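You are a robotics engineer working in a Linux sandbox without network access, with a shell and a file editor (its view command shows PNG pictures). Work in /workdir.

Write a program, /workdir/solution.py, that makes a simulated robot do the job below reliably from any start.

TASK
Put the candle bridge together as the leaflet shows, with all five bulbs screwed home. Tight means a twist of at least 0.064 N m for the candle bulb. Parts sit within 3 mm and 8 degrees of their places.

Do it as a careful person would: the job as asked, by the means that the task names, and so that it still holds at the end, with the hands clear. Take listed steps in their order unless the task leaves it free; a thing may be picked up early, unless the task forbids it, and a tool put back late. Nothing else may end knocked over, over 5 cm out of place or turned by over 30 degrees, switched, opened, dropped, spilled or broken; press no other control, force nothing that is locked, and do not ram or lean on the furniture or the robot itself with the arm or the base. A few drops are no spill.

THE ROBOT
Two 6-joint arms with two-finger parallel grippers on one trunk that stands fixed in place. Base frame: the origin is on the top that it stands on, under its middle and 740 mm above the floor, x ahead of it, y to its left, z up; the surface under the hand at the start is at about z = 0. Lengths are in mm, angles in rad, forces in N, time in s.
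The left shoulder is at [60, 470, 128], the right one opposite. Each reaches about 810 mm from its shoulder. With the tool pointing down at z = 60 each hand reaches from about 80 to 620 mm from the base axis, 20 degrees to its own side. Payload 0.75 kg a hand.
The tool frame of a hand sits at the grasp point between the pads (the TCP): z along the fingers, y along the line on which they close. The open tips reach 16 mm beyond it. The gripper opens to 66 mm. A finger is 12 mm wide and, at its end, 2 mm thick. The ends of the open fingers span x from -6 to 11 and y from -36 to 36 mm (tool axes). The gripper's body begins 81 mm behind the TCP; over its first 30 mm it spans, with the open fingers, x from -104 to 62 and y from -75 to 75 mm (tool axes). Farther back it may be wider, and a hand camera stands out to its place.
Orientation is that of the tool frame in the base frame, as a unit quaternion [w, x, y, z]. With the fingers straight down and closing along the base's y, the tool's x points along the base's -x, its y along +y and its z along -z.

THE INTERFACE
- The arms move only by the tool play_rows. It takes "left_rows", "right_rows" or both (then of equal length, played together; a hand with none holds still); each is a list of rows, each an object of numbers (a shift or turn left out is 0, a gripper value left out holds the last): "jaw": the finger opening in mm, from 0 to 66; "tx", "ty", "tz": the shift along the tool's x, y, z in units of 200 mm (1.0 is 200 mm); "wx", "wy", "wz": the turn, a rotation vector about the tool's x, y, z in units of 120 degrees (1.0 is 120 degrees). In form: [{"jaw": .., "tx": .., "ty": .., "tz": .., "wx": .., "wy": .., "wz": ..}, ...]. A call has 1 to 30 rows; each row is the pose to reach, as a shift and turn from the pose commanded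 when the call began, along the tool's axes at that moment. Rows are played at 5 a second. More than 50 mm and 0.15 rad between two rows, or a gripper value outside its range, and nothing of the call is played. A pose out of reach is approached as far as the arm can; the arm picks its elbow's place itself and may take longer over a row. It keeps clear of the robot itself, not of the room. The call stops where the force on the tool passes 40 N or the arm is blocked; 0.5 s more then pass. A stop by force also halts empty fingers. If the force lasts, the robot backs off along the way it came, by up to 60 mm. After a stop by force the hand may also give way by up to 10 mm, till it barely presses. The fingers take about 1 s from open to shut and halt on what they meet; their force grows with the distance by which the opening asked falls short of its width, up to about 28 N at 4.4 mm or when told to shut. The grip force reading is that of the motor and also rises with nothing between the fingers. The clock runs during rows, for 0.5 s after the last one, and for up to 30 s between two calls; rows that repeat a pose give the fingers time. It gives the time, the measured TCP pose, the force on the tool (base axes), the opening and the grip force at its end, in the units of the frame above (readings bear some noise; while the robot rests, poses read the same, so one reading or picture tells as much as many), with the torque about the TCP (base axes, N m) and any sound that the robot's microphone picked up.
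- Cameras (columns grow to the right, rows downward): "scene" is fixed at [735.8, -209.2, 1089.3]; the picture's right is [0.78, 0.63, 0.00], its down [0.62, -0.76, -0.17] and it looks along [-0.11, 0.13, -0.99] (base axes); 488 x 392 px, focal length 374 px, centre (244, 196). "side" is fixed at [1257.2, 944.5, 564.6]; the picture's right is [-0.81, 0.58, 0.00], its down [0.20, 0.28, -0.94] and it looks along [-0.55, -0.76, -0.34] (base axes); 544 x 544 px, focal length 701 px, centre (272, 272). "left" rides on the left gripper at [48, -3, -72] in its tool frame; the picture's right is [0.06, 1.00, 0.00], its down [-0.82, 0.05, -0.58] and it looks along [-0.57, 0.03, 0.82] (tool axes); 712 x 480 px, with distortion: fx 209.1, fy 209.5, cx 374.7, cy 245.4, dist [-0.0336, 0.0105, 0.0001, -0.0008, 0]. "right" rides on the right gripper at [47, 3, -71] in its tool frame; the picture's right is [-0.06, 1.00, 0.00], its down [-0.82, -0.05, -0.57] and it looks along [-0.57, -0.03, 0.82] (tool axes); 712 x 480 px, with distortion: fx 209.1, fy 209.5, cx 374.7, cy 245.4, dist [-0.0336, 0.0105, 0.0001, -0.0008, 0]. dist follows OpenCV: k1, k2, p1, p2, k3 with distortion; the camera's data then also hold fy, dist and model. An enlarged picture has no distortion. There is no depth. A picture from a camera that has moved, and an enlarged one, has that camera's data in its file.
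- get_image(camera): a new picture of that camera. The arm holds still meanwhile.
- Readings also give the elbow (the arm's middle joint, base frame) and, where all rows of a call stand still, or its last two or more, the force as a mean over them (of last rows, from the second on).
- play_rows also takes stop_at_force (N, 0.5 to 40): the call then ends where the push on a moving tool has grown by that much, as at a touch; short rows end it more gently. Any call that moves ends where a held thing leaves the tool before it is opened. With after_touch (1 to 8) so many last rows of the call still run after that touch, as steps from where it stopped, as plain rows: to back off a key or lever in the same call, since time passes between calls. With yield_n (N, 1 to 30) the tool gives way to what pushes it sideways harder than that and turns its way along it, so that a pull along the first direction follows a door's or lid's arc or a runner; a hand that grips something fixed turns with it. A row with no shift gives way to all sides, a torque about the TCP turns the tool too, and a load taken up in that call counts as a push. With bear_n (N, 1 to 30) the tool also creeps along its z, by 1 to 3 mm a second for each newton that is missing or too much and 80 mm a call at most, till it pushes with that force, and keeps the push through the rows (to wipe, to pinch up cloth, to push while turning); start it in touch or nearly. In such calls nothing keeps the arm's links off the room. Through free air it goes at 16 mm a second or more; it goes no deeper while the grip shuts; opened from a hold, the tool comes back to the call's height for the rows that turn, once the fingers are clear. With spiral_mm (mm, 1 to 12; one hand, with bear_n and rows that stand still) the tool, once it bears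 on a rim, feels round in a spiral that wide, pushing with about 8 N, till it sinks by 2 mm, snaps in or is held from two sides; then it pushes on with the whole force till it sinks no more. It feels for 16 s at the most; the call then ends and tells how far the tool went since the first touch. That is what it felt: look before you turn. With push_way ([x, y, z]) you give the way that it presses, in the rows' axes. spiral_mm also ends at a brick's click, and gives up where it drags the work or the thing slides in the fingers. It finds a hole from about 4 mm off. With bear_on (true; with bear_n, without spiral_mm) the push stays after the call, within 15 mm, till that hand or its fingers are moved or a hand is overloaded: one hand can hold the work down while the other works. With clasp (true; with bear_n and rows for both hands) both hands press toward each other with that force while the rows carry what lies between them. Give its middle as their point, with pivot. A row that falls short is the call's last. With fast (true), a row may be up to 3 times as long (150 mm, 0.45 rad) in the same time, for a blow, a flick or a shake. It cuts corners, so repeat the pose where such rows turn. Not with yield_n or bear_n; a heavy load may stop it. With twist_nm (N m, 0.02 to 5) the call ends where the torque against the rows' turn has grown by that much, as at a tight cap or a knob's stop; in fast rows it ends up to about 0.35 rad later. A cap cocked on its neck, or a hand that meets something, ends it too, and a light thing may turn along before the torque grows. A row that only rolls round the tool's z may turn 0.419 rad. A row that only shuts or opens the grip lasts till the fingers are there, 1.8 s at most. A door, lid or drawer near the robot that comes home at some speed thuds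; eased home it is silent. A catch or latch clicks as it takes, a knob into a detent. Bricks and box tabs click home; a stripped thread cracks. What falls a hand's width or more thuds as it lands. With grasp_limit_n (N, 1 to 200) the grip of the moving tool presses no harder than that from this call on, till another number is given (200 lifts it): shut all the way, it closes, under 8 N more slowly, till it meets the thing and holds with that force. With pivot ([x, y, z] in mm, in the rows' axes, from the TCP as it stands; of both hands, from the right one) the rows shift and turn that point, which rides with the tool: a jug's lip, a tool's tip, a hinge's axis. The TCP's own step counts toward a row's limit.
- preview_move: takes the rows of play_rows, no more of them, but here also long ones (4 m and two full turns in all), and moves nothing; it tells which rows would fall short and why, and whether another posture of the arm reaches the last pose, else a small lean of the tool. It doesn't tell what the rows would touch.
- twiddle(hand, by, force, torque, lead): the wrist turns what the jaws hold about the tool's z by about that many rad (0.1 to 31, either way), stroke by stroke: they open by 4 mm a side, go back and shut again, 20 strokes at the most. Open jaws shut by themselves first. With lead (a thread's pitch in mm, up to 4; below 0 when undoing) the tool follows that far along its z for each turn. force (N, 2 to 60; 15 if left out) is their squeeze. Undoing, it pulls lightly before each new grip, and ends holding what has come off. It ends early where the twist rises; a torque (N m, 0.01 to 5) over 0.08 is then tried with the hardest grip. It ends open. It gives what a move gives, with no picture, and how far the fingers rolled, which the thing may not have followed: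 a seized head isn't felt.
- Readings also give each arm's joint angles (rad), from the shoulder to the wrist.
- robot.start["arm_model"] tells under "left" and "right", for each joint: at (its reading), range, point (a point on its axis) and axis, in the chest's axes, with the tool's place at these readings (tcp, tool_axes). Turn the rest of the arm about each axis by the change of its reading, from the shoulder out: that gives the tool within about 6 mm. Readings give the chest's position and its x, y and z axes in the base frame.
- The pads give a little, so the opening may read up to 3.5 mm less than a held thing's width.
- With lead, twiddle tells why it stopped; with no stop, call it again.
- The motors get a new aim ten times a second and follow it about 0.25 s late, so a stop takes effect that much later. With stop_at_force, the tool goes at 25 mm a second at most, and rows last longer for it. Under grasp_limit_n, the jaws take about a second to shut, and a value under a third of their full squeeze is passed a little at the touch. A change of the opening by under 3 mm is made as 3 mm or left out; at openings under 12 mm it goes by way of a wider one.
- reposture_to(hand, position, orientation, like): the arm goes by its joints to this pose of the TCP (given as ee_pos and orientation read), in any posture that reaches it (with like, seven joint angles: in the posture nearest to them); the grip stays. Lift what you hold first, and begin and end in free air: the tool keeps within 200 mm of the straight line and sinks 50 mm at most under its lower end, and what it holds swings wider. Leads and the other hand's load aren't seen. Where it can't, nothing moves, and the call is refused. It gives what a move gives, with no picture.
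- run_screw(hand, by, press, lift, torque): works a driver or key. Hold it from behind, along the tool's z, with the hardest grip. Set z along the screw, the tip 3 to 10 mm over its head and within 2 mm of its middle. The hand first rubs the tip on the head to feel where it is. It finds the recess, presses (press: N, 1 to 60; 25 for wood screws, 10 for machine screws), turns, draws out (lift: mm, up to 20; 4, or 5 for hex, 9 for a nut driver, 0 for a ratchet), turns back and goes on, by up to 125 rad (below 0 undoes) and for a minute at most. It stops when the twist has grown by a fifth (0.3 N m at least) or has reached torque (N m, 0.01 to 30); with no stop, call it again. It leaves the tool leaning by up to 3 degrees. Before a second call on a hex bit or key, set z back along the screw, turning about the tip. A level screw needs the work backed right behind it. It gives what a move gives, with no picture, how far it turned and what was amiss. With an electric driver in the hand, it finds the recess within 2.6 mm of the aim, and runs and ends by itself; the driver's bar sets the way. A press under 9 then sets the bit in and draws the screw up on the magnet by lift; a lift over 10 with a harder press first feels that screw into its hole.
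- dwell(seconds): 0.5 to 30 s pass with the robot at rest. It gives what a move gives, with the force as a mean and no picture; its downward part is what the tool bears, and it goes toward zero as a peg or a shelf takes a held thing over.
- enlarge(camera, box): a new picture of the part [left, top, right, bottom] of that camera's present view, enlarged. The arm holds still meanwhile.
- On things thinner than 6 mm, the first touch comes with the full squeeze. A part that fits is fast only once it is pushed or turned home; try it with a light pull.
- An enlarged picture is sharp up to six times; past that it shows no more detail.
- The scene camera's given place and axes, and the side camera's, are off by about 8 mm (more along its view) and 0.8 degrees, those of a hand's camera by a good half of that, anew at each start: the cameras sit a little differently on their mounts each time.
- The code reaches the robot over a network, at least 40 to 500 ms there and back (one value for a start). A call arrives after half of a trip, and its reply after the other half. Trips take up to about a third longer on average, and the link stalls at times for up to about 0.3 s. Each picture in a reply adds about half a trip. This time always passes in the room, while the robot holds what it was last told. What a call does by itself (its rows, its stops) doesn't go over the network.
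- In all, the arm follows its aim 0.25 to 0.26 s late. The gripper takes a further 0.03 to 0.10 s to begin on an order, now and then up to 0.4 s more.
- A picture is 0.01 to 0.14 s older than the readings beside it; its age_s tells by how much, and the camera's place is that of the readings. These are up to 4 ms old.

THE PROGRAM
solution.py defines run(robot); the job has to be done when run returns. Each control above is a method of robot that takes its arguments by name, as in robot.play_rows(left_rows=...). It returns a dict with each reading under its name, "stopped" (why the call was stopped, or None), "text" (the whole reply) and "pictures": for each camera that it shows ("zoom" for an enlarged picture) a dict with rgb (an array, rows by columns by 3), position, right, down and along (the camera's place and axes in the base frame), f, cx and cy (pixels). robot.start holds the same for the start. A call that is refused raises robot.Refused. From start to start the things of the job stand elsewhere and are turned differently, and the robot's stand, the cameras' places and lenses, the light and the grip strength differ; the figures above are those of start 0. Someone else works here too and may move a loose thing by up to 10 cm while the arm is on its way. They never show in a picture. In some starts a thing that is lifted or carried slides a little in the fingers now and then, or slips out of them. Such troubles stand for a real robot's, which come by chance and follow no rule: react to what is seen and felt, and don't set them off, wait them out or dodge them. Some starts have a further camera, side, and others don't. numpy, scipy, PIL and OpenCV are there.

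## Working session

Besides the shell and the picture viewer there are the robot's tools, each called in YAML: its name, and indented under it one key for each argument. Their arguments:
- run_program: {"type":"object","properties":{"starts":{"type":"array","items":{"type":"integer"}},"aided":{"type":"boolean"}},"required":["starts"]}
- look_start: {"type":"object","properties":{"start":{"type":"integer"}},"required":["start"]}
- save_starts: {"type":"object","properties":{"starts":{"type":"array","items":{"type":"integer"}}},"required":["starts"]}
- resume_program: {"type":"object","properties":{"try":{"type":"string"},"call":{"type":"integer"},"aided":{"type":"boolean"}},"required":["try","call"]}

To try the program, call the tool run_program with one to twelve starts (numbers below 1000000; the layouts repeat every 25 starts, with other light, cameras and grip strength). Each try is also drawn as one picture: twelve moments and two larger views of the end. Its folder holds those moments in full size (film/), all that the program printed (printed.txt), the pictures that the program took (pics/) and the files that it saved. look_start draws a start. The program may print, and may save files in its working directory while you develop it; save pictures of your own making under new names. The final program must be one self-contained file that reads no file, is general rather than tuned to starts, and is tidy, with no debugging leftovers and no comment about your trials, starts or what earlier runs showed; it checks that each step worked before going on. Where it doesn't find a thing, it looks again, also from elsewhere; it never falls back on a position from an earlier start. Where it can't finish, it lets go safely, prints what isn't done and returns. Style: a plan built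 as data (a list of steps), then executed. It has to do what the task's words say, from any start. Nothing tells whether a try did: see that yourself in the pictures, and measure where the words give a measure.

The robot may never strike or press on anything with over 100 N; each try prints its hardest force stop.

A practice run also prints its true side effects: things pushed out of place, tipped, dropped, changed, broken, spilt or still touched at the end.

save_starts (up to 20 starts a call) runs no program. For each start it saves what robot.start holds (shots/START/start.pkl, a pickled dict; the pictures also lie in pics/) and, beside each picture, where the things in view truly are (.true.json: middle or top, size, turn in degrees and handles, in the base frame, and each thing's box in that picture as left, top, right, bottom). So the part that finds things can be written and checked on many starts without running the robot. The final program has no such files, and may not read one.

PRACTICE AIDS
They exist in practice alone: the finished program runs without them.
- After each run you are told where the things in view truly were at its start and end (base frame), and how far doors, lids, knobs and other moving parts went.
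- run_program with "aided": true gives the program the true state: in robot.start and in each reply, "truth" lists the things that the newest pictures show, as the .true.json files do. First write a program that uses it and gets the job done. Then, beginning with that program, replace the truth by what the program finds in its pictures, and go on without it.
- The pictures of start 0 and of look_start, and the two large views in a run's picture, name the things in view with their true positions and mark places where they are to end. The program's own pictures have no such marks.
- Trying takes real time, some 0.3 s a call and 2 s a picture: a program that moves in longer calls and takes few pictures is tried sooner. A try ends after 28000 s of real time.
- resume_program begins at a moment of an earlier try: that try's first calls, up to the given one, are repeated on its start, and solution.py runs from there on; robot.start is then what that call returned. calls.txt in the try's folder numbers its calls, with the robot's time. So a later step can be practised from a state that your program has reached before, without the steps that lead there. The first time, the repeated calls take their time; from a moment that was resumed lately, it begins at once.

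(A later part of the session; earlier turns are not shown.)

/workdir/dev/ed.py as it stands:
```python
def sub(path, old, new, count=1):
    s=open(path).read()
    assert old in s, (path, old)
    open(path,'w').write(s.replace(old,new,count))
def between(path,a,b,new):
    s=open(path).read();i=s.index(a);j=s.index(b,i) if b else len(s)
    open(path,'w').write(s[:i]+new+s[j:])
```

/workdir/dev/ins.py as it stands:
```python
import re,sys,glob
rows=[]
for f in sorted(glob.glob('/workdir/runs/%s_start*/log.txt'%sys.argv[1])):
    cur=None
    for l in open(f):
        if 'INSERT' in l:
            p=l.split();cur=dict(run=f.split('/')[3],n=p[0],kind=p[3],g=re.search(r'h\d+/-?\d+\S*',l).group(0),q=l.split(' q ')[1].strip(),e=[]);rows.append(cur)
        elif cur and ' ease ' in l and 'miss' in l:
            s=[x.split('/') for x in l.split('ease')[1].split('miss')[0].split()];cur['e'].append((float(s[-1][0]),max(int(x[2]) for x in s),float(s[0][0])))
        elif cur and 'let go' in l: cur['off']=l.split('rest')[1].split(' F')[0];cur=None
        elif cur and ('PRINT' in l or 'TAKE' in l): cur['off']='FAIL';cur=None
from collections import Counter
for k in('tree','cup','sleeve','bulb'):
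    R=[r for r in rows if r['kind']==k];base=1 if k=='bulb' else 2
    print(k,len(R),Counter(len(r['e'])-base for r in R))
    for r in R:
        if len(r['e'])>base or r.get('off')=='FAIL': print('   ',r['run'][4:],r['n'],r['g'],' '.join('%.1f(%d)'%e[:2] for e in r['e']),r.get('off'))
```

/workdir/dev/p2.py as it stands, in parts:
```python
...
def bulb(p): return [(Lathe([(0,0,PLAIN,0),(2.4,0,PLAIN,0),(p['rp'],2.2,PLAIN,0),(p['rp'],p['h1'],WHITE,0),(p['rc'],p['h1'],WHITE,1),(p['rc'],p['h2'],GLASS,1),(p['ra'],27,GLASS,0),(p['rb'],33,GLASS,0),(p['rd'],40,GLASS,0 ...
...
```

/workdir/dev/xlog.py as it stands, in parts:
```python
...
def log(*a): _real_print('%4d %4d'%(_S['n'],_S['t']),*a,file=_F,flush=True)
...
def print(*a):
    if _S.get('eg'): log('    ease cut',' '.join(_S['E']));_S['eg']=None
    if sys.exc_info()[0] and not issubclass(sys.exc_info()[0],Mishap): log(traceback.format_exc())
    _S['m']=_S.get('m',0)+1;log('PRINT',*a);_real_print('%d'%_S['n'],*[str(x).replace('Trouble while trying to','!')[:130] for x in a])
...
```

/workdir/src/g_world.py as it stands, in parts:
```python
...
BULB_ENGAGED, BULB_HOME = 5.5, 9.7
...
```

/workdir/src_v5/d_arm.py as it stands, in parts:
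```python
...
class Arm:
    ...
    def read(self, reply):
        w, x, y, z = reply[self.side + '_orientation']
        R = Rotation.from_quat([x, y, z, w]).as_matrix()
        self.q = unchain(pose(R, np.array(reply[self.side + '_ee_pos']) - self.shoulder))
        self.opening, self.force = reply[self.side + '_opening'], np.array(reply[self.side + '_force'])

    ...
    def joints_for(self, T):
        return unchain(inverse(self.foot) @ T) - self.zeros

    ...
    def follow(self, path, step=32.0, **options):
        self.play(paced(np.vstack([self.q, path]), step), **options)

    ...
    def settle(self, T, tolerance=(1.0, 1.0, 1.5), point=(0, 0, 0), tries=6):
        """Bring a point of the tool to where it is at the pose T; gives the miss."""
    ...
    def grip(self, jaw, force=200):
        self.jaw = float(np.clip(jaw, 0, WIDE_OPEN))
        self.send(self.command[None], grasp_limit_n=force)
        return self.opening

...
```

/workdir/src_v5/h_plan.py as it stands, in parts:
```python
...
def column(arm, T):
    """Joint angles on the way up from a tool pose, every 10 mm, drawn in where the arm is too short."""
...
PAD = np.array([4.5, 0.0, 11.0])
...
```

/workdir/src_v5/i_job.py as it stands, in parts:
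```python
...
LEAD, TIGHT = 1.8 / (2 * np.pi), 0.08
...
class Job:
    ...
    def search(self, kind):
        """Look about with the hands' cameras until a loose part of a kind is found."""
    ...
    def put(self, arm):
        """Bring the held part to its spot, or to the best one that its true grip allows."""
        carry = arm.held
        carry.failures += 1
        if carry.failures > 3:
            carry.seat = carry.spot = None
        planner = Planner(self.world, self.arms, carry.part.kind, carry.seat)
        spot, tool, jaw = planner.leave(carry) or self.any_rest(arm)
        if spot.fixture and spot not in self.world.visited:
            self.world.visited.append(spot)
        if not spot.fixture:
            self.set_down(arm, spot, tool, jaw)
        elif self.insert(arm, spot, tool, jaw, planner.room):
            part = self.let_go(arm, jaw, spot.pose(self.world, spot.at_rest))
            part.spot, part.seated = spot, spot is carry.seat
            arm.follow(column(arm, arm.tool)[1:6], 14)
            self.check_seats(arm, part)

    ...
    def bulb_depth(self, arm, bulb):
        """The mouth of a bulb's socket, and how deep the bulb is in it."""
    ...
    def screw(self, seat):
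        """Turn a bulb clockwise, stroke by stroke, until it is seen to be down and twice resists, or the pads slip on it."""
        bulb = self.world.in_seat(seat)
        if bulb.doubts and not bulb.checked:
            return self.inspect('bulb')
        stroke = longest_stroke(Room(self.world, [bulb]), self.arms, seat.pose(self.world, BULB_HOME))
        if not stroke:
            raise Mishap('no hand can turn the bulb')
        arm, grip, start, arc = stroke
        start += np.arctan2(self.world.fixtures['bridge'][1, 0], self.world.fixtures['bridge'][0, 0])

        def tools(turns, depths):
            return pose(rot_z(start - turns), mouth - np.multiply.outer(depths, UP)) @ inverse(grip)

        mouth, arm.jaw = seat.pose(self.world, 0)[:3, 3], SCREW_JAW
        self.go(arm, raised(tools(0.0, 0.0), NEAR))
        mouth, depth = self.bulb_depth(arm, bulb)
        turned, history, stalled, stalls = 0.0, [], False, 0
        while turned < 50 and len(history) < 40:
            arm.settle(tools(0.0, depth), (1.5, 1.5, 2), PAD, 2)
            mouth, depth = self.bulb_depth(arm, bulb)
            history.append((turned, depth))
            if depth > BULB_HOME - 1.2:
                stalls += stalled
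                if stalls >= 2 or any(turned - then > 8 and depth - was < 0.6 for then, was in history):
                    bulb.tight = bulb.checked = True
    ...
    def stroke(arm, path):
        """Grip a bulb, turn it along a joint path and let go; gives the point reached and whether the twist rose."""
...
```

```bash
cd /workdir/dev; cat > s3.py <<'E'
import sys,glob,re
def tq(l): return float(re.search(r'Tq \[([^\]]*)\]',l).group(1).split(',')[2])
for d in sorted(glob.glob('/workdir/runs/%s_start*'%sys.argv[1])):
    print(d.split('/')[-1],end=' ');o=None;out=[]
    for l in open(d+'/log.txt'):
        if ' SCREW ' in l: o=[];out.append(o)
        elif o is not None and ' grip 0 ' in l: a=tq(l)
        elif o is not None and 'before opening' in l: b=tq(l)
        elif o is not None and ' grip 32 ' in l: c=tq(l)
        elif o is not None and ' turned ' in l: o.append('%d/%d%s'%(100*(a-b),100*(c-b),'!' if l.split()[6]=='True' else ''))
    print(' | '.join(' '.join(o[-4:]) for o in out))
E
python3 s3.py 033; python3 s3.py 032
```

```text
033_start116 -4/-3 -16/-9 6/6! 12/13! | -14/-4 -10/-4 16/8! 21/12! | -17/-17 -10/-13 24/22! 32/15! | -3/5! -12/-8 5/-3! 11/13! | 0/-1 -10/-3 20/11! 15/10!
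033_start121 -2/-3 -10/1 17/14! 21/13! | -9/1 2/-4 21/17! 10/7! | -1/-6 -13/-9 21/16! 25/15! | -4/-3 -21/-20 11/13! 17/5! | 4/-5 0/0 10/12! 7/13!
033_start220 -17/-9 -17/-14 16/18! 3/18! | -15/-1 -9/-5 17/19! 12/9! | -3/-10 26/16! 32/23! 33/26! | -17/-2 -17/-1 20/8! 24/7! | -3/1 -6/0 27/17! 22/8!
033_start222 -15/-9 -4/-4 21/13! 22/22! | -12/0 -12/-9 14/9! 7/12! | -11/-15 -9/-10 20/11! 26/21! | -12/-3 -5/-8 12/13! 15/6! | -9/-3 -3/-3 13/11! 19/13!
032_start101 
032_start103 -15/-12 -12/3 15/15! 23/11! | -11/-2 -16/-11 28/11! 21/10! | -16/-11 -8/-3 17/22! 24/13! | 0/3 26/15! -19/-17 14/23! | -1/2 -9/0 13/10! 21/19!
032_start112 -15/1 -5/-3 25/8! 17/9! | -5/-7 -10/-3 25/15! 27/10! | -7/-19 -21/-36 26/11! 23/6! | -18/0 -3/-3 10/13! 24/10! | -6/-3 15/11! -7/-13 26/13!
032_start113 -19/0 -20/-13 29/8! 22/6! | -21/-8 -3/-3 13/11! 18/10! | -7/-2 -12/-1 -14/3 -13/-7 | -23/-27 9/21! 32/20! | -1/-12 20/13! 27/9! 13/10! | -13/-10 -10/-8 24/10! 19/23!
032_start114 -15/-4 -6/-4 21/10! 3/7! | -13/-6 -3/1 27/11! 17/13! | -6/-11 -6/-2 6/-1! 28/16! | -5/2 -5/3 15/13! 15/12! | -19/-5 -11/0 15/6! 22/10!
032_start115 -5/-3 -15/-4 17/9! 18/12! | -11/-6 -8/1 24/17! 23/13! | -6/-6 -15/-15 26/16! 35/18! | -2/-6 -3/0 34/17! 18/9! | -3/0 -21/-23 21/9! 24/10!
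032_start116 -7/3 0/-1 15/10! 9/11! | -19/-7 |  |  |  |  | 
032_start117 1/6 -9/0 22/6! 18/10! | -8/-4 -6/-1 11/13! 32/24! | -3/-5 0/-10 6/12! 27/13! | 0/-1 -21/-15 17/15! 23/10! | -6/0 -4/-5 14/10! 24/18!
032_start118 -8/-3 -7/0 24/15! 13/16! | 0/-4 -11/-3 16/15! 10/17! | -17/-14 -3/-12 20/15! 17/8! | 0/-6 -14/-14 9/13! 26/13! | -7/-3 -15/1 27/14! 7/11!
032_start119 -8/3 -10/0 10/9! 22/14! | 0/0 -12/0 21/8! 19/1! | 21/13! -1/-2 -4/-12 28/10! | -12/-8 -11/-3 18/6! 7/8! | -15/-1 5/6 14/15! 27/8!
032_start121  | -3/0 -13/-6 16/13! 26/13! |  |  |  |  |  | 
032_start123 -6/0 -3/-4 23/13! 13/6! | -3/-3 -8/0 12/10! 27/20! | -10/-4 -3/-3 21/10! 19/15! | -9/-2 -12/-4 32/15! 21/12! | -9/5 -1/-6 7/7! 35/16!
```

```bash
cd /workdir/dev; W=160 ./L 033_start116 935 1010 | grep -E "SCREW|stroke|bulb_depth|turned| depth|bridge" ; cat show.py
```

```text
 935 1415 bridge n362 f0.76 l0.53 [ 0. -1. 0.7] [ 0.1 -0.1 0.2]
 935 1415 SCREW bridge[-20 -82]
 935 1415 stroke right h19/15 from -239 arc 168
 940 1432 bridge n215 f0.86 l0.68 [ 1.3 0.8 -0.3] [-0.2 0.2 0.3]
 940 1432 bulb_depth bulb n65 f0.80 l0.57 [-0.5 -0.5 0.5] 0.8
 940 1432 depth 3.73 [ 475.5 -107. 132.5]
 943 1435 bridge n378 f0.81 l0.49 [0.8 0.3 0.3] [-0.2 -0.2 0.3]
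 943 1435 bulb_depth bulb n101 f0.79 l0.67 [ 0.3 -0.3 -0.6] 1.3
 943 1435 depth 4.27 [ 475. -107.5 133.1]
 950 1448 turned 2.93 of 2.93 False off [1.1 0.7 6.3]
 953 1455 bridge n385 f0.80 l0.45 [-0.3 0. -0. ] [ 0.1 -0.1 0. ]
 953 1455 bulb_depth bulb n101 f0.79 l0.66 [ 0.3 -0.1 -0.4] 1.2
 953 1455 depth 4.63 [ 475.1 -107.8 132.8]
 960 1470 turned 2.93 of 2.93 False off [-1.4 1.1 -1.6]
 962 1477 bridge n390 f0.73 l0.49 [-4.4 -0.3 -0.3] [ 0.1 0.1 -0.9]
 962 1477 bulb_depth bulb n100 f0.80 l0.68 [ 0.2 -0.1 -0.4] 1.4
 962 1477 depth 5.01 [ 471. -108.1 132.5]
 969 1493 turned 2.93 of 2.93 False off [ 0.3 -0. 3. ]
 971 1499 bridge n385 f0.80 l0.46 [ 0.3 -0.5 -0.8] [ 0.4 -0.1 0.2]
 971 1499 bulb_depth bulb n102 f0.81 l0.73 [ 0.2 0.2 -0.1] 1.3
 971 1499 depth 5.07 [ 471.2 -108.6 132. ]
 977 1514 turned 2.93 of 2.93 False off [-0.8 1.2 0.7]
 979 1520 bridge n382 f0.79 l0.43 [ 0.1 -0.7 -1.8] [ 0.6 -0.3 0.2]
 979 1520 bulb_depth bulb n99 f0.82 l0.76 [ 0.5 0.3 -0.1] 1.4
 979 1520 depth 5.13 [ 470.9 -108.8 131. ]
 986 1535 turned 2.93 of 2.93 False off [-0.3 1.2 1.3]
 990 1543 bridge n377 f0.79 l0.38 [-0. -0.5 -1.1] [ 0.6 -0.3 0.2]
 990 1543 bulb_depth bulb n99 f0.80 l0.72 [ 0.7 0.4 -1.2] 1.2
 990 1543 depth 6.36 [ 470.8 -108.6 131.7]
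 997 1560 turned 2.93 of 2.93 False off [-0.4 2.7 -2.3]
1001 1568 bridge n369 f0.82 l0.40 [ 1.2 -0.8 -0.5] [0.5 0.4 0.1]
1001 1568 bulb_depth bulb n100 f0.81 l0.73 [-0.9 -0.2 -0.8] 0.3
1001 1568 depth 7.20 [ 472.1 -108.9 132.3]
1007 1579 turned 1.04 of 2.93 True off [-2.1 -0.7 2.6]
1009 1582 bridge n372 f0.76 l0.29 [-0.9 0.3 0.4] [-0.6 -0.4 -0.2]
1009 1582 bulb_depth bulb n95 f0.80 l0.74 [ 0.5 -0.4 -2.9] 1.1
1009 1582 depth 10.05 [ 469.9 -107.6 133.2]
"""show.py run n1 n2 ... [cols] : overlays of logged fits"""
from lib import *
run=sys.argv[1];ns=[int(x) for x in sys.argv[2:] if x.isdigit()];opts=[x for x in sys.argv[2:] if not x.isdigit()]
V=pickle.load(open('../runs/%s/views.pkl'%run,'rb'));ims=[]
scale=float(next((o[2:] for o in opts if o.startswith('s=')),1));cols=int(next((o[2:] for o in opts if o.startswith('c=')),2))
P=picmap(run)
for n in ns:
    p=loadpic(P[n])
    recs=[v for v in V if v['n']==n];groups=[];view=view_of(p,recs[0]['T'] if recs else None);screens=[]
    for v in recs:
        if v['tag']=='bridge': groups=[g for g in groups if g[1]!=(0,255,255)]+[(placed(BRIDGE,v['pose']),(0,255,255))];screens=fingers(v['tool'],v['opening'])
        elif v['tag']=='update': groups+=[([(SHAPES[k],T)],(0,0,255)) for k,T in v['parts']]
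        else: groups.append(([(SHAPES[v['kind']],v['pose'])],(255,0,255)))
    ims.append(draw(view,[] if 'raw' in opts else groups,scale,screens,'%d %s'%(n,' '.join(sorted({v['tag'] for v in recs}))),7))
sheet(ims,cols)
```

```bash
cd /workdir/src; cat > /tmp/e1.py <<'E'
exec(open('/workdir/dev/ed.py').read())
between('i_job.py',"        turned, history, stalled, stalls = 0.0","        arm.follow(column(arm, arm.tool)[1:6], 14)\n        if not bulb.tight","""        turned, history, firmness = 0.0, [], 0
        while turned < 50 and len(history) < 40:
            arm.settle(tools(0.0, depth), (1.5, 1.5, 2), PAD, 2)
            mouth, depth = self.bulb_depth(arm, bulb)
            history.append((turned, depth))
            resists = firmness >= 3 and depth > BULB_HOME - 0.3 * min(firmness + 1, 8)
            slips = depth > BULB_HOME - 1.5 and any(turned - then > 14 and depth - was < 1 for then, was in history)
            if resists or slips:
                bulb.tight = bulb.checked = True
                break
            turns = np.linspace(0, min(arc, max(BULB_HOME - depth, 0) / LEAD + 2.9), 60)
            depths = np.minimum(depth + turns * LEAD, max(depth, BULB_HOME))
            arm.settle(tools(0.0, depth), (0.7, 0.7, 1.2), grip[:3, 3], 4)
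            press = 0.7 if depth > BULB_ENGAGED else 3.0
            k, stalled = self.stroke(arm, arm.joints_for(tools(turns, depths + press)))
            firmness = firmness + (2 if turns[k] < 0.6 else 1) if stalled else 0
            turned, depth = turned + turns[k], depths[k]
            arm.follow(arm.joints_for(tools(turns[k::-1], np.full(k + 1, depth))))
""")
sub('i_job.py',"until it is seen to be down and twice resists, or the pads slip on it.","until it is seen to be down and keeps resisting, or the pads slip on it.")
E
python3 /tmp/e1.py; cd ../dev; python3 ins.py 033 | tail -30; W=200 ./L 033_start121 540 600 | grep -v check_seats | cut -c1-220 | head -30
```

```text
tree 24 Counter({0: 17, 2: 5, 1: 1, 4: 1})
    start116 98 h25/45 6.0(5) 4.4(1) -0.2(3) -1.2(1)  [ 0.3 -1.8  2. ]
    start116 163 h24/55 3.8(6) -0.9(3) -1.2(2)  [ 1.5 -0.1  2.9]
    start121 141 h21/46 2.5(7) 4.6(5) -1.3(2) -0.2(3)  [ 0.4  2.5 -0.5]
    start121 308 h21/55 4.4(7) 4.5(7) -0.3(1) -0.1(3)  [ 0.8  2.1 -0.5]
    start220 62 h19/11 6.4(5) 4.6(6) 0.3(2) 1.3(5)  [-2.   0.3  0.4]
    start220 168 h20/55 3.5(6) 3.9(5) 2.4(5) 4.5(5) -1.4(2) -1.9(2)  [0.8 2.6 0.2]
    start222 98 h26/54 5.3(6) 6.0(5) -2.9(4) 0.8(9)  [-0.8 -0.4  1.1]
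cup 20 Counter({0: 20})
sleeve 20 Counter({0: 20})
bulb 24 Counter({0: 21, 1: 2, -1: 1})
    start220 816 h16/56 1.6(7) 0.3(5)  [ 0.4 -3.6  1.6]
    start220 1029 h25/35 1.8(5) -0.0(2)  [-1.4  0.  -0.1]
 543 987 ease 9.9/0.4/1/9 9.2/0.9/0/3 5.2/1.5/0/10 5.4/1.1/0/3 3.9/0.8/1/9 1.1/0.6/1/9 1.2/0.7/0/9 1.2/0.3/0/7 1.4/0.2/0/4 1.5/0.6/0/4 -0.2/0.7/1/5 -0.2/0.8/0/2 miss [ 0.6 0.6 -0.2] F [1.0, 2.0, -0.5]
 544 987 check_grip cup True n175/0.71 n175/0.71 [ 0.1 -0. -0.1] 0.1
 552 999 ease 48.0/0.6/1/1 39.0/1.0/2/1 29.3/0.6/1/3 21.7/0.5/2/1 10.4/0.4/2/1 1.9/0.6/2/0 -1.8/0.4/0/2 -1.6/0.4/-2/4 miss [ 0.2 -0.3 -1.6] F [-2.8, -3.4, -2.1]
 552 999 let go, foot off rest [-0.2 0.2 2.5] F [-2.8, -3.4, -2.1]
 552 999 before opening Tq [0.09, -0.15, 0.06] F [-2.8, -3.4, -2.1]
 553 1000 grip 50 49.9 Tq [0.05, -0.08, 0.02] F [-3.0, -1.9, -0.6]
 555 1002 bridge n808 f0.81 l0.63 [-0.3 0.2 -0.2] [-0. -0. 0.1]
 555 1002 seats True []
 555 1002 TAKE right cup [ 443. -335.4 17.4] tilt0 h9/0 jaw50 > bridge[ -20 -165] 2.2 cpu66
 557 1008 update [('cup', [497, -378, 17], 0, 0.55)]
 557 1008 pinpoint cup n118 f0.19 l0.07 [-2.8 5.3 1.4] 3.6 [ 440.2 -330.1 18.8] tilt3
 557 1008 PRINT Trouble while trying to put a cup in place 1: a cup is not where it was
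 557 1008 TAKE right cup [ 497.6 -378.4 17.8] tilt0 h9/0 jaw50 > bridge[ -20 -165] 2.2 cpu67
 559 1012 update [('cup', [498, -378, 17], 0, 0.52)]
 559 1012 pinpoint cup n109 f0.72 l0.64 [-0.5 -0.4 -0.1] 1.2 [ 497.7 -378.5 17.7] tilt1
 561 1014 pinpoint cup n278 f0.83 l0.75 [-0.1 -0.3 -0. ] 0.2 [ 497.6 -378.8 17.6] tilt0
 567 1024 ease 16.2/0.2/1/0 10.9/0.2/1/1 6.1/1.1/2/1 0.3/0.4/1/0 -0.0/0.7/0/0 miss [-0.6 -0.4 -0. ] F [-0.1, 0.7, 0.1]
 568 1026 grip 0 35.2 Tq [0.06, -0.04, -0.09] F [1.7, -0.3, 0.1]
 570 1028 check_grip cup True n293/0.63 n280/0.83 [ 1.4 -0.7 -0. ] 0.3
 570 1028 INSERT cup bridge[ -20 -165] h9/0 jaw50 q [ 0.7 0.5 1.2 -0. 1.4 -0. ]
 572 1033 check_grip cup True n198/0.77 n198/0.77 [-0.1 0. -0. ] 0.3
 572 1033 bridge n425 f0.81 l0.71 [ 0.3 0. -0.2] [0.2 0.1 0.2]
 574 1036 check_grip cup True n201/0.79 n201/0.79 [ 0.1 -0. -0. ] 0.3
 574 1036 bridge n366 f0.82 l0.60 [-0.5 0. 0. ] [-0.1 -0.2 0. ]
 582 1049 ease 9.5/0.1/1/2 7.7/0.2/2/1 5.5/0.3/2/1 4.7/0.4/1/0 2.6/1.0/1/0 -0.4/0.3/2/1 -0.3/0.3/0/2 miss [ 0.1 -0.3 -0.3] F [-1.8, -1.8, -0.5]
 583 1049 check_grip cup True n180/0.79 n180/0.80 [-0.1 0. 0.1] 0.4
 591 1060 ease 47.7/0.7/2/2 40.6/0.5/1/0 31.6/0.5/2/1 21.1/0.5/1/1 11.3/0.6/1/0 2.3/0.4/2/0 -0.6/0.3/1/0 -1.1/0.3/0/2 miss [ 0.3 -0.1 -1.1] F [-1.6, -1.4, -0.8]
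 591 1060 let go, foot off rest [-0.2 0. 3. ] F [-1.6, -1.4, -0.8]
 591 1060 before opening Tq [0.11, -0.09, -0.03] F [-1.6, -1.4, -0.8]
 592 1061 grip 50 50.2 Tq [0.06, -0.07, -0.01] F [-1.7, -0.7, 0.1]
```

```bash
cd /workdir/src; cat a_geom.py; sed -n 1,262p c_vision.py
```

```text
import itertools
from collections import Counter, namedtuple

import cv2
import numpy as np
from scipy.ndimage import gaussian_filter
from scipy.spatial import ConvexHull
from scipy.spatial.transform import Rotation

cv2.setNumThreads(1)

# Lengths are in mm and angles in rad; a pose is a 4 x 4 matrix.
UP = np.array([0.0, 0.0, 1.0])
DEG = np.pi / 180


# ---------------------------------------------------------------- geometry

def unit(v):
    v = np.asarray(v, float)
    return v / (np.linalg.norm(v, axis=-1, keepdims=True) + 1e-12)


def dist(a, b=0.0):
    return float(np.linalg.norm(np.subtract(a, b)))


def angle_between(a, b):
    return float(np.arccos(np.clip(unit(a) @ unit(b), -1, 1)))


def turn(vector):
    return cv2.Rodrigues(np.asarray(vector, float).reshape(3, 1))[0]


def turn_vector(R):
    return Rotation.from_matrix(R).as_rotvec()


def rot_about(k, angle):
    """Turns about the k-th axis, for one angle or an array of them."""
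    i, j = (k + 1) % 3, (k + 2) % 3
    R = np.zeros(np.shape(angle) + (3, 3))
    R[..., k, k], R[..., i, i], R[..., j, j] = 1, np.cos(angle), np.cos(angle)
    R[..., j, i], R[..., i, j] = np.sin(angle), -np.sin(angle)
    return R


def rot_y(angle):
    return rot_about(1, angle)


def rot_z(angle):
    return rot_about(2, angle)


def pose(R=np.eye(3), p=(0, 0, 0)):
    T = np.zeros(np.broadcast_shapes(np.shape(R)[:-2], np.shape(p)[:-1]) + (4, 4))
    T[..., :3, :3], T[..., :3, 3], T[..., 3, 3] = R, p, 1
    return T


def inverse(T):
    R = np.swapaxes(T[..., :3, :3], -1, -2)
    return pose(R, -(R @ T[..., :3, 3:])[..., 0])


def apply(T, X):
    return np.asarray(X, float) @ T[:3, :3].T + T[:3, 3]


def shifted(T, by):
    return pose(T[..., :3, :3], T[..., :3, 3] + by)


def nudged(T, twist, about=None):
    """T shifted by twist[:3] and turned by twist[3:] about a point (its own origin if none)."""
    about = T[:3, 3] if about is None else about
    R = turn(twist[3:])
    return pose(R @ T[:3, :3], about + R @ (T[:3, 3] - about) + twist[:3])


def twist_between(A, B):
    turned = turn_vector(B[..., :3, :3] @ np.swapaxes(A[..., :3, :3], -1, -2))
    return np.concatenate([B[..., :3, 3] - A[..., :3, 3], turned], -1)


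def axis_pose(p, axis, towards=(1.0, 0.0, 1.3)):
    """Poses at p whose z is the axis and whose x points towards a direction as nearly as it can."""
    z = unit(axis)
    y = unit(np.cross(z, towards) + 1e-9 * np.cross(z, (0.3, 0.9, 0.2)))
    return pose(np.stack([np.cross(y, z), y, z], -1), p)


def turn_onto(a, b):
    """The least rotation vector that takes direction a to direction b."""
    return unit(np.cross(a, b)) * angle_between(a, b)


# ---------------------------------------------------------------- shapes

RED, BRASS, GREEN, WHITE, GLASS, WOOD, DARK, PLAIN = range(8)


class Block:
    """A box between two corners; its bevelled edges may each show SLACK off their places."""

    SLACK = 0.35

    def __init__(self, low, high, paint, foot_edges=True):
        self.low, self.high = np.array(low, float), np.array(high, float)
        self.paint, self.foot_edges = paint, foot_edges
        self.centre, self.half = (self.low + self.high) / 2, (self.high - self.low) / 2
        self.radius = dist(self.half)
        self.corners = self.centre + self.half * np.array(list(itertools.product((-1, 1), repeat=3)))

    def clearance(self, X):
        d = np.abs(X - self.centre) - self.half
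        return np.linalg.norm(np.maximum(d, 0), axis=-1) + np.minimum(d.max(-1), 0)

    def hides(self, eye, X):
        ray = X - eye
        ray = np.where(np.abs(ray) < 1e-9, 1e-9, ray)
        a, b = (self.low + 0.3 - eye) / ray, (self.high - 0.3 - eye) / ray
        enter, leave = np.minimum(a, b).max(1), np.maximum(a, b).min(1)
        return (enter < leave) & (enter < 1) & (leave > 0)

    def outline(self, eye, step):
        """Points on the edges that face the eye: place, tangent, a direction off the body, paint."""
        out = []
        for k in range(3):
            i, j = (k + 1) % 3, (k + 2) % 3
            n = max(2, int(2 * self.half[k] / step))
            along = ((np.arange(n) + 0.5) / n * 2 - 1) * (self.half[k] - 1)
            for si, sj in itertools.product((-1, 1), repeat=2):
                off = np.zeros(3)
                off[i], off[j] = si, sj
                middle = self.centre + off * self.half
                if (off * (eye - middle)).max() <= 0 or (off[2] < 0 and not self.foot_edges):
                    continue
                row = np.zeros((n, 10))
                row[:, :3], row[:, 3 + k], row[:, 6:9], row[:, 9] = middle, 1, off, self.paint
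                row[:, k] += along
                out.append(row)
        return np.vstack(out)


class Lathe:
    """A turned body; the profile runs anticlockwise in (radius, height): (r, h, paint to the next, crease)."""

    CELL, RIM, SLACK = 0.25, 30.0, 0.06

    def __init__(self, profile):
        self.profile = np.array(profile, float)
        rh = self.profile[:, :2]
        self.run = np.roll(rh, -1, 0) - rh
        self.normal = unit(np.c_[self.run[:, 1], -self.run[:, 0]])
        self.r, self.bottom, self.top = rh[:, 0].max(), rh[:, 1].min(), rh[:, 1].max()
        self.centre = np.array([0, 0, (self.bottom + self.top) / 2])
        self.radius = float(np.hypot(self.r, (self.top - self.bottom) / 2))
        ring = np.exp(1j * np.arange(12) * np.pi / 6)
        self.corners = np.array([(r * z.real, r * z.imag, h) for r, h in rh for z in ring])
        grid = np.stack(np.meshgrid(np.arange(0, self.r + self.RIM, self.CELL),
                                    np.arange(self.bottom - self.RIM, self.top + self.RIM, self.CELL),
                                    indexing='ij'), -1)
        gap, inside = np.full(grid.shape[:2], np.inf), np.zeros(grid.shape[:2], bool)
        for a, run in zip(rh, self.run):
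            if a[0] == 0 and run[0] == 0:
                continue
            d = grid - a
            t = np.clip(d @ run / (run @ run), 0, 1)
            gap = np.minimum(gap, np.linalg.norm(d - t[..., None] * run, axis=-1))
            if run[1]:
                spans = (d[..., 1] >= 0) != (d[..., 1] >= run[1])
                inside ^= spans & (d[..., 0] < d[..., 1] * run[0] / run[1])
        self.field = np.where(inside, -gap, gap).astype(np.float32)

    def clearance(self, X):
        i = np.hypot(X[..., 0], X[..., 1]) / self.CELL + 0.5
        j = (X[..., 2] - self.bottom + self.RIM) / self.CELL + 0.5
        rows, cols = self.field.shape
        return self.field[np.minimum(i, rows - 1).astype(int), np.clip(j, 0, cols - 1).astype(int)]

    def hides(self, eye, X):
        length = np.linalg.norm(X - eye, axis=1)
        ray = (X - eye) / length[:, None]
        nearest = ray @ (self.centre - eye)
        chord = self.radius ** 2 - dist(self.centre, eye) ** 2 + nearest ** 2
        hidden = np.zeros(len(X), bool)
        k = np.nonzero(chord > 0)[0]
        if len(k):
            half = np.sqrt(chord[k])
            start, end = nearest[k] - half, np.minimum(nearest[k] + half, length[k] - 0.5)
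            t = start[:, None] + (end - start)[:, None] * np.linspace(0, 1, 40)
            depth = self.clearance(eye + ray[k, None] * t[..., None]).min(1)
            hidden[k] = (depth < -0.3) & (end > start) & (end > 0)
        return hidden

    def outline(self, eye, step):
        """Points on the silhouette and the creases: place, tangent, a direction off the body, paint."""
        reach, bearing = np.hypot(eye[0], eye[1]) + 1e-9, np.arctan2(eye[1], eye[0])
        out = []
        for k, (r, h, paint, crease) in enumerate(self.profile):
            (dr, dh), (nr, nh) = self.run[k], self.normal[k]
            grazing = (nr * r - nh * (eye[2] - h)) / (nr * reach) if nr > 0.05 else 2
            if abs(grazing) < 1:
                n = max(1, int(np.hypot(dr, dh) / step))
                t = (np.arange(n) + 0.5) / n
                for a in bearing + np.arccos(grazing) * np.array([-1, 1]):
                    c, s = np.cos(a), np.sin(a)
                    rest = np.tile([dr * c, dr * s, dh, nr * c, nr * s, nh, paint], (n, 1))
                    out.append(np.c_[(r + dr * t) * c, (r + dr * t) * s, h + dh * t, rest])
            if r:
                n = max(12, int(2 * np.pi * r / step))
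                a = bearing + (np.arange(n) + 0.5) * 2 * np.pi / n
                c, s, one = np.cos(a), np.sin(a), np.ones(n)
                before, after = (m[0] * (reach * np.cos(a - bearing) - r) + m[1] * (eye[2] - h) > 0
                                 for m in (self.normal[k - 1], self.normal[k]))
                mr, mh = self.normal[k - 1] + self.normal[k]
                paints = np.where(after, paint, self.profile[k - 1, 2])
                ring = np.c_[r * c, r * s, h * one, -s, c, 0 * one, mr * c, mr * s, mh * one, paints]
                out.append(ring[before | after if crease else before != after])
        out = np.vstack(out)
        return out[~self.hides(eye, out[:, :3])]

    def skin(self, step):
        """Points spread evenly over the surface: place, normal, paint."""
        out = []
        for (r, h, paint, _), (dr, dh), (nr, nh) in zip(self.profile, self.run, self.normal):
            n = max(1, round(np.hypot(dr, dh) / step))
            for t in (np.arange(n) + 0.5) / n if r or dr else ():
                m = max(3, round(2 * np.pi * (r + dr * t) * np.hypot(dr, dh) / n / step ** 2))
                a = (np.arange(m) + len(out) * 0.382) * 2 * np.pi / m
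                c, s, one = np.cos(a), np.sin(a), np.ones(m)
                out.append(np.c_[(r + dr * t) * c, (r + dr * t) * s, (h + dh * t) * one, nr * c, nr * s, nh * one,
                                 paint * one])
        return np.vstack(out)


class Bore:
    """The mouth of a hole in a level face."""

    SLACK = 0.15

    def __init__(self, r):
        self.r = self.radius = r
        self.centre = np.zeros(3)

    def clearance(self, X):
        return np.full(X.shape[:-1], np.inf)

    def hides(self, eye, X):
        return np.zeros(len(X), bool)

    def outline(self, eye, step):
        n = max(14, int(2 * np.pi * self.r / step))
        a = np.arange(n) * 2 * np.pi / n
        c, s, zero = np.cos(a), np.sin(a), np.zeros(n)
        return np.c_[self.r * c, self.r * s, zero, -s, c, zero, c, s, zero, zero + DARK]


class Hull:
    """The convex hull of some points."""

    def __init__(self, points):
        self.corners = np.array(points, float)
        self.planes = np.unique(ConvexHull(self.corners).equations.round(4), axis=0)
        self.centre = (self.corners.min(0) + self.corners.max(0)) / 2
        self.radius = np.linalg.norm(self.corners - self.centre, axis=1).max()

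    def clearance(self, X):
        return (X @ self.planes[:, :3].T + self.planes[:, 3]).max(-1)

    def hides(self, eye, X):
        start, rate = self.planes[:, :3] @ eye + self.planes[:, 3], (X - eye) @ self.planes[:, :3].T
        t = -start / np.where(np.abs(rate) < 1e-9, 1e-9, rate)
        enter, leave = np.where(rate < 0, t, 0).max(1), np.where(rate >= 0, t, 1).min(1)
        return np.maximum(enter, 0) < np.minimum(leave, 1)


def placed(solids, T):
    """Solids are (shape, pose) pairs."""
    return [(shape, T @ own) for shape, own in solids]


def clearance(solids, X):
    gap = np.full(X.shape[:-1], np.inf)
    for shape, T in solids:
        gap = np.minimum(gap, shape.clearance(apply(inverse(T), X)))
    return gap


def hidden(solids, eye, X):
    out = np.zeros(len(X), bool)
    if not len(X):
        return out
    rays = unit(X - eye)
    for shape, T in solids:
        centre = apply(T, shape.centre) - eye
        k = np.nonzero(~out & (centre @ centre - (rays @ centre) ** 2 < shape.radius ** 2))[0]
        if len(k):
            back = inverse(T)
            out[k] = shape.hides(apply(back, eye), apply(back, X[k]))
    return out


# ---------------------------------------------------------------- pictures and edge fitting

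def ramp(x, low, high):
    return np.clip((x - low) / (high - low), 0, 1)


def paint_likeness(rgb):
    """For white-balanced colours: how well each one suits each paint, from 0 to 1."""
    r, g, b = (rgb[..., k] + 6 for k in range(3))
    light, warm, yellow = (r + g + b) / 3, g / r, b / g
    red = ramp(warm, 0.72, 0.45) * ramp(yellow, 0.55, 0.8)
    return np.stack([
        red,
        ramp(b / r, 0.62, 0.4) * ramp(yellow, 0.9, 0.65) * ramp(warm, 0.25, 0.4),
        ramp(g / np.maximum(r, b), 1.1, 1.35),
        ramp(b / r, 0.65, 0.8) * ramp(warm, 1.25, 1.1) * ramp(light, 40, 80),
        ramp(yellow, 0.92, 0.78) * ramp(warm, 0.6, 0.72) * ramp(light, 40, 70),
        ramp(b / r, 0.9, 0.78) * ramp(warm, 0.45, 0.55),
        ramp(light, 70, 35),
        np.full(r.shape, 0.7, np.float32)], -1)


def directed_edges(rgb):
    """Edge strength from 0 to 1 for eight directions of the normal."""
    tone = np.sqrt(rgb + 8)
    gx, gy = (cv2.Sobel(tone, -1, *d, scale=1 / 8) for d in ((1, 0), (0, 1)))
    xx, xy, yy = (gx * gx).sum(-1), (gx * gy).sum(-1), (gy * gy).sum(-1)
    total = xx + yy + 1e-6
    around = cv2.blur(np.sqrt(total), (7, 7))
    ridge = np.maximum(np.sqrt(total) - 0.6 * around, 0)
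    strength = ridge / (ridge + 0.3 + 0.5 * around)
    edges = np.empty((8,) + total.shape, np.float32)
    for k in range(8):
        c, s = float(np.cos(k * np.pi / 8)), float(np.sin(k * np.pi / 8))
        edges[k] = strength * np.square(np.square((c * c * xx + 2 * c * s * xy + s * s * yy) / total))
    return edges


def direction_bins(normal):
    return np.round(np.arctan2(normal[..., 1], normal[..., 0]) * 8 / np.pi).astype(int) % 8


class View:
    """A picture without distortion, with the pose of its camera (x right, y down, z along)."""

    def __init__(self, pixels, f, middle, T, balance=(1, 1, 1)):
        self.pixels, self.f, self.middle, self.T = pixels, f, np.asarray(middle, float), T
        self.height, self.width = pixels.shape[:2]
        self.balance, self.blurs, self.maps = np.float32(balance), {}, {}

    @property
    def rgb(self):
        clipped = ramp(self.pixels.min(-1, keepdims=True).astype(np.float32), 235, 255)
        return self.pixels * (self.balance + (1 - self.balance) * clipped)

    def part(self, low, high, shrink=1.0):
        """The part of the view between two corners, shrunk."""
        size = np.array([self.width, self.height])
        low = np.clip(low, 0, size - 16 * shrink).astype(int)
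        high = np.clip(high, low + 16 * shrink, size).astype(int)
        pixels = self.pixels[low[1]:high[1], low[0]:high[0]]
        if shrink > 1:
            pixels = cv2.resize(pixels, None, fx=1 / shrink, fy=1 / shrink, interpolation=cv2.INTER_AREA)
        return View(pixels, self.f / shrink, (self.middle - low + 0.5) / shrink - 0.5, self.T, self.balance)

    def around(self, X, radius, finest=0.0):
        """The part of the view that shows a ball about a point, with pixels no finer than so many mm."""
        scale = self.f / max(apply(inverse(self.T), X)[2], 30)
        uv, reach = self.project(X), radius * scale * 1.15 + 8
        return self.part(uv - reach, uv + reach, max(1.0, scale * finest))

    def shrunk(self, shrink):
        return self.part(np.zeros(2), np.array([self.width, self.height]), shrink)

    @property
    def eye(self):
        return self.T[:3, 3]

    def project(self, X):
        local = apply(inverse(self.T), X)
        return local[..., :2] / np.maximum(local[..., 2:], 1e-3) * self.f + self.middle

    def rays(self, uv):
        xy = (np.asarray(uv, float) - self.middle) / self.f
        return np.concatenate([xy, np.ones(xy.shape[:-1] + (1,))], -1) @ self.T[:3, :3].T

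    def on_level(self, uv, z):
        rays = self.rays(uv)
        return self.eye + rays * ((z - self.eye[2]) / rays[..., 2:])

    def contains(self, uv, margin=3):
        return (uv >= margin).all(-1) & (uv[..., 0] < self.width - margin) & (uv[..., 1] < self.height - margin)

    def slopes(self, X):
        """How the picture of each point moves as the point does: N x 2 x 3."""
        local = apply(inverse(self.T), X)
        J = np.zeros((len(X), 2, 3))
        J[:, 0, 0] = J[:, 1, 1] = 1
        J[:, :, 2] = -local[:, :2] / local[:, 2:]
        return J * (self.f / local[:, 2])[:, None, None] @ self.T[:3, :3].T

    def blurred(self, sigma):
        if sigma not in self.blurs:
            self.blurs[sigma] = cv2.GaussianBlur(self.rgb, (0, 0), sigma)
        return self.blurs[sigma]

    def edge_maps(self, shrink):
        """Edge strength in eight directions, and paint likeness, on a picture shrunk by a whole number."""
        if shrink not in self.maps:
            h, w = self.height // shrink, self.width // shrink
            small = cv2.resize(self.rgb[:h * shrink, :w * shrink], (w, h), interpolation=cv2.INTER_AREA)
            small = cv2.GaussianBlur(small, (0, 0), 0.6)
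            self.maps[shrink] = directed_edges(small), paint_likeness(small)
        return self.maps[shrink]


def camera_pose(picture):
    u, _, vt = np.linalg.svd(np.c_[picture['right'], picture['down'], picture['along']])
    return pose(u @ vt, picture['position'])


def view_of(picture, T=None, balance=(1, 1, 1)):
    middle = np.array([picture['cx'], picture['cy']]) - 0.5
    return View(picture['rgb'], picture['f'], middle, camera_pose(picture) if T is None else T, balance)


def grey_balance(view, screens=()):
    """Factors that make the table top, the commonest greyish thing in the workplace, plain grey."""
    X = np.mgrid[200:660:5, -550:550:5, 0:1].reshape(3, -1).T + 0.5
    uv = view.project(X[~hidden(screens, view.eye, X)])
    u, v = uv[view.contains(uv)].astype(int).T
    rgb = view.pixels[v, u] + 1.0
    light = rgb.mean(1)
    tint = rgb / light[:, None]
    centre = np.ones(3)
    for reach in (0.2, 0.1, 0.05):
        near = (np.abs(tint - centre).max(1) < reach) & (light > 60) & (rgb.max(1) < 250)
        if near.sum() > 50:
            centre = np.median(tint[near], axis=0)
    return np.float32(1 / centre)


def distinct(uv, ahead, spacing):
    """Which points of some curves to keep so that none counts twice where the curves run together in a picture."""
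    bins = direction_bins(ahead - uv)
    place = (uv @ (1, 1j)) * np.exp(-1j * bins * np.pi / 8)
    return np.unique(bins + 8 * (place.real // (0.8 * spacing) + 1000 * (place.imag // 3)), return_index=True)[1]


class Outline:
    """The edges of some solids that a view shows, as points with normals in the picture."""

    def __init__(self, view, solids, screens=(), spacing=6.0):
        rows = [np.zeros((0, 12))]
        for k, (shape, T) in enumerate(solids):
            eye = apply(inverse(T), view.eye)
            distance = max(dist(eye, shape.centre) - shape.radius / 2, 60)
            uv = view.project(apply(T, shape.centre))
            if distance > 2 * shape.radius and not view.contains(uv, -3 * view.f * shape.radius / distance):
                continue
            edge = shape.outline(eye, spacing * distance / view.f)
            number = 27 * k + isinstance(shape, Block) * (edge[:, 6:9] + 1) @ (9, 3, 1)
            edge = np.c_[apply(T, edge[:, :3]), edge[:, 3:], number, np.full(len(edge), shape.SLACK)]
            edge[:, 3:6], edge[:, 6:9] = edge[:, 3:6] @ T[:3, :3].T, edge[:, 6:9] @ T[:3, :3].T
            edge = edge[view.contains(view.project(edge[:, :3]), 5)]
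            if isinstance(shape, Lathe):
                edge = edge[distinct(view.project(edge[:, :3]), view.project(edge[:, :3] + unit(edge[:, 3:6])), spacing)]
            others = [s for j, s in enumerate(solids) if j != k]
            rows.append(edge[~hidden(others + list(screens), view.eye, edge[:, :3])])
        rows = np.vstack(rows)
        self.view, self.X, self.paint, self.number, self.slack = view, rows[:, :3], rows[:, 9].astype(int), *rows[:, 10:].T
        self.uv, self.slopes = view.project(self.X), view.slopes(self.X)
        along = unit(np.einsum('nij,nj->ni', self.slopes, rows[:, 3:6]))
        normal = np.c_[-along[:, 1], along[:, 0]]
        outward = np.einsum('ni,nij,nj->n', normal, self.slopes, rows[:, 6:9])
        self.normal = normal * np.where(outward < 0, -1, 1)[:, None]

    def motion(self, about):
        """How each point moves in the picture with a twist of the solids about a point: N x 2 x 6."""
        return np.concatenate([self.slopes, np.cross((self.X - about)[:, None], self.slopes)], 2)

    def leeway(self):
        """How far each point moves across its edge in the picture as each edge takes up its slack: N x edges."""
        pixels = self.slack * self.view.f / np.linalg.norm(self.X - self.view.eye, axis=1)
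        return pixels[:, None] * (self.number[:, None] == np.unique(self.number))

    def scores(self, shifts, shrink):
        """How well the outline lies on edges, for each of some guesses (guesses x N x 2 shifts in pixels)."""
        edges, paints = self.view.edge_maps(shrink)
        h, w = edges.shape[1:]
        uv = (self.uv + shifts + 0.5) / shrink
        bins = direction_bins(self.normal)
        inner = uv - 1.5 * self.normal
        u, v = np.clip(uv[..., 0], 0, w - 1).astype(int), np.clip(uv[..., 1], 0, h - 1).astype(int)
        iu, iv = np.clip(inner[..., 0], 0, w - 1).astype(int), np.clip(inner[..., 1], 0, h - 1).astype(int)
        return (edges[bins, v, u] * (0.25 + 0.75 * paints[iv, iu, self.paint])).mean(-1)

    def edges_near(self, reach, blur):
        """Edge candidates along each normal: their offsets in pixels and their worth (0 where there is none)."""
        side = int(np.ceil(2 * blur))
        steps = np.arange(-reach - side, reach + side + 1, dtype=np.float32)
        along = np.c_[-self.normal[:, 1], self.normal[:, 0]]
        strip = 0
        for slide in (-1.5, 0, 1.5):
            at = (self.uv + slide * along)[:, None] + steps[:, None] * self.normal[:, None]
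            strip = strip + cv2.remap(self.view.blurred(blur), at.astype(np.float32), None, cv2.INTER_LINEAR,
                                      borderMode=cv2.BORDER_REPLICATE) / 3
        n = 2 * reach + 1
        slope = np.linalg.norm(strip[:, 2:] - strip[:, :-2], axis=-1) / 2
        before, here, after = (slope[:, side - 1 + k:side - 1 + k + n] for k in (-1, 0, 1))
        offsets = steps[side:side + n] + np.clip((after - before) / (2 * (2 * here - before - after) + 1e-6), -0.5, 0.5)
        inner, outer = strip[:, :n], strip[:, 2 * side:]
        contrast = np.linalg.norm(np.sqrt(inner + 8) - np.sqrt(outer + 8), axis=-1)
        likeness = paint_likeness(inner)[np.arange(len(strip)), :, self.paint]
        worth = contrast ** 2 / (contrast ** 2 + 0.6) * (0.25 + 0.75 * likeness)
        worth *= np.sqrt(here / (here.max(1, keepdims=True) + 1e-6))
        return offsets, worth * ((here >= before) & (here > after))


class Fit:
    """A twist (about a point) that lays solids onto their edges, with its covariance.

    Of count edge points in sight, a share was found; least is that share for the worst-supported direction."""

    def __init__(self, twist, about, cov, count=0, found=0.0, least=0.0):
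        self.twist, self.about, self.cov, self.count, self.found, self.least = twist, about, cov, count, found, least

    def moved(self, T):
        return nudged(T, self.twist, self.about)


def spread_of(shift, angle):
    """Twist directions scaled by their uncertainty, as columns; each argument is one number or three."""
    scale = np.r_[np.broadcast_to(shift, 3), np.broadcast_to(angle, 3)]
    return np.diag(scale)[:, scale > 0]


def search_edges(outline, about, spread, finest=1):
    """The best twist within the spread, by a coarse-to-fine random search."""
    rng = np.random.default_rng(0)
    motion = outline.motion(about) @ spread
    n = spread.shape[1]
    flat = motion.reshape(-1, n)
    sizes, axes = np.linalg.eigh(flat.T @ flat / len(motion))
    sizes = np.sqrt(np.maximum(sizes, 1e-9))
    motion = (motion @ axes).astype(np.float32)
    size = np.sqrt(np.prod(np.ptp(outline.uv, axis=0) + 1))
    shrink = int(np.clip(min(sizes.max() / 2, size / 14), finest, 8))
    guesses = rng.normal(size=(900, n)) * np.minimum(1, sizes / shrink) * 1.2
    guesses[0] = 0
    while True:
        for scatter in (1.0, 0.5):
            score = outline.scores(np.einsum('nik,gk->gni', motion, guesses.astype(np.float32)), shrink)
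            order = np.argsort(-score * np.exp(-0.012 * (guesses ** 2).sum(1)))[:24]
            best, guesses = guesses[order], np.repeat(guesses[order], 12, 0)
            guesses += rng.normal(size=guesses.shape) * np.minimum(0.6, scatter * shrink / sizes)
            guesses[::12] = best
        if shrink <= finest:
            return spread @ axes @ best[0]
        shrink = max(finest, shrink // 2)
```

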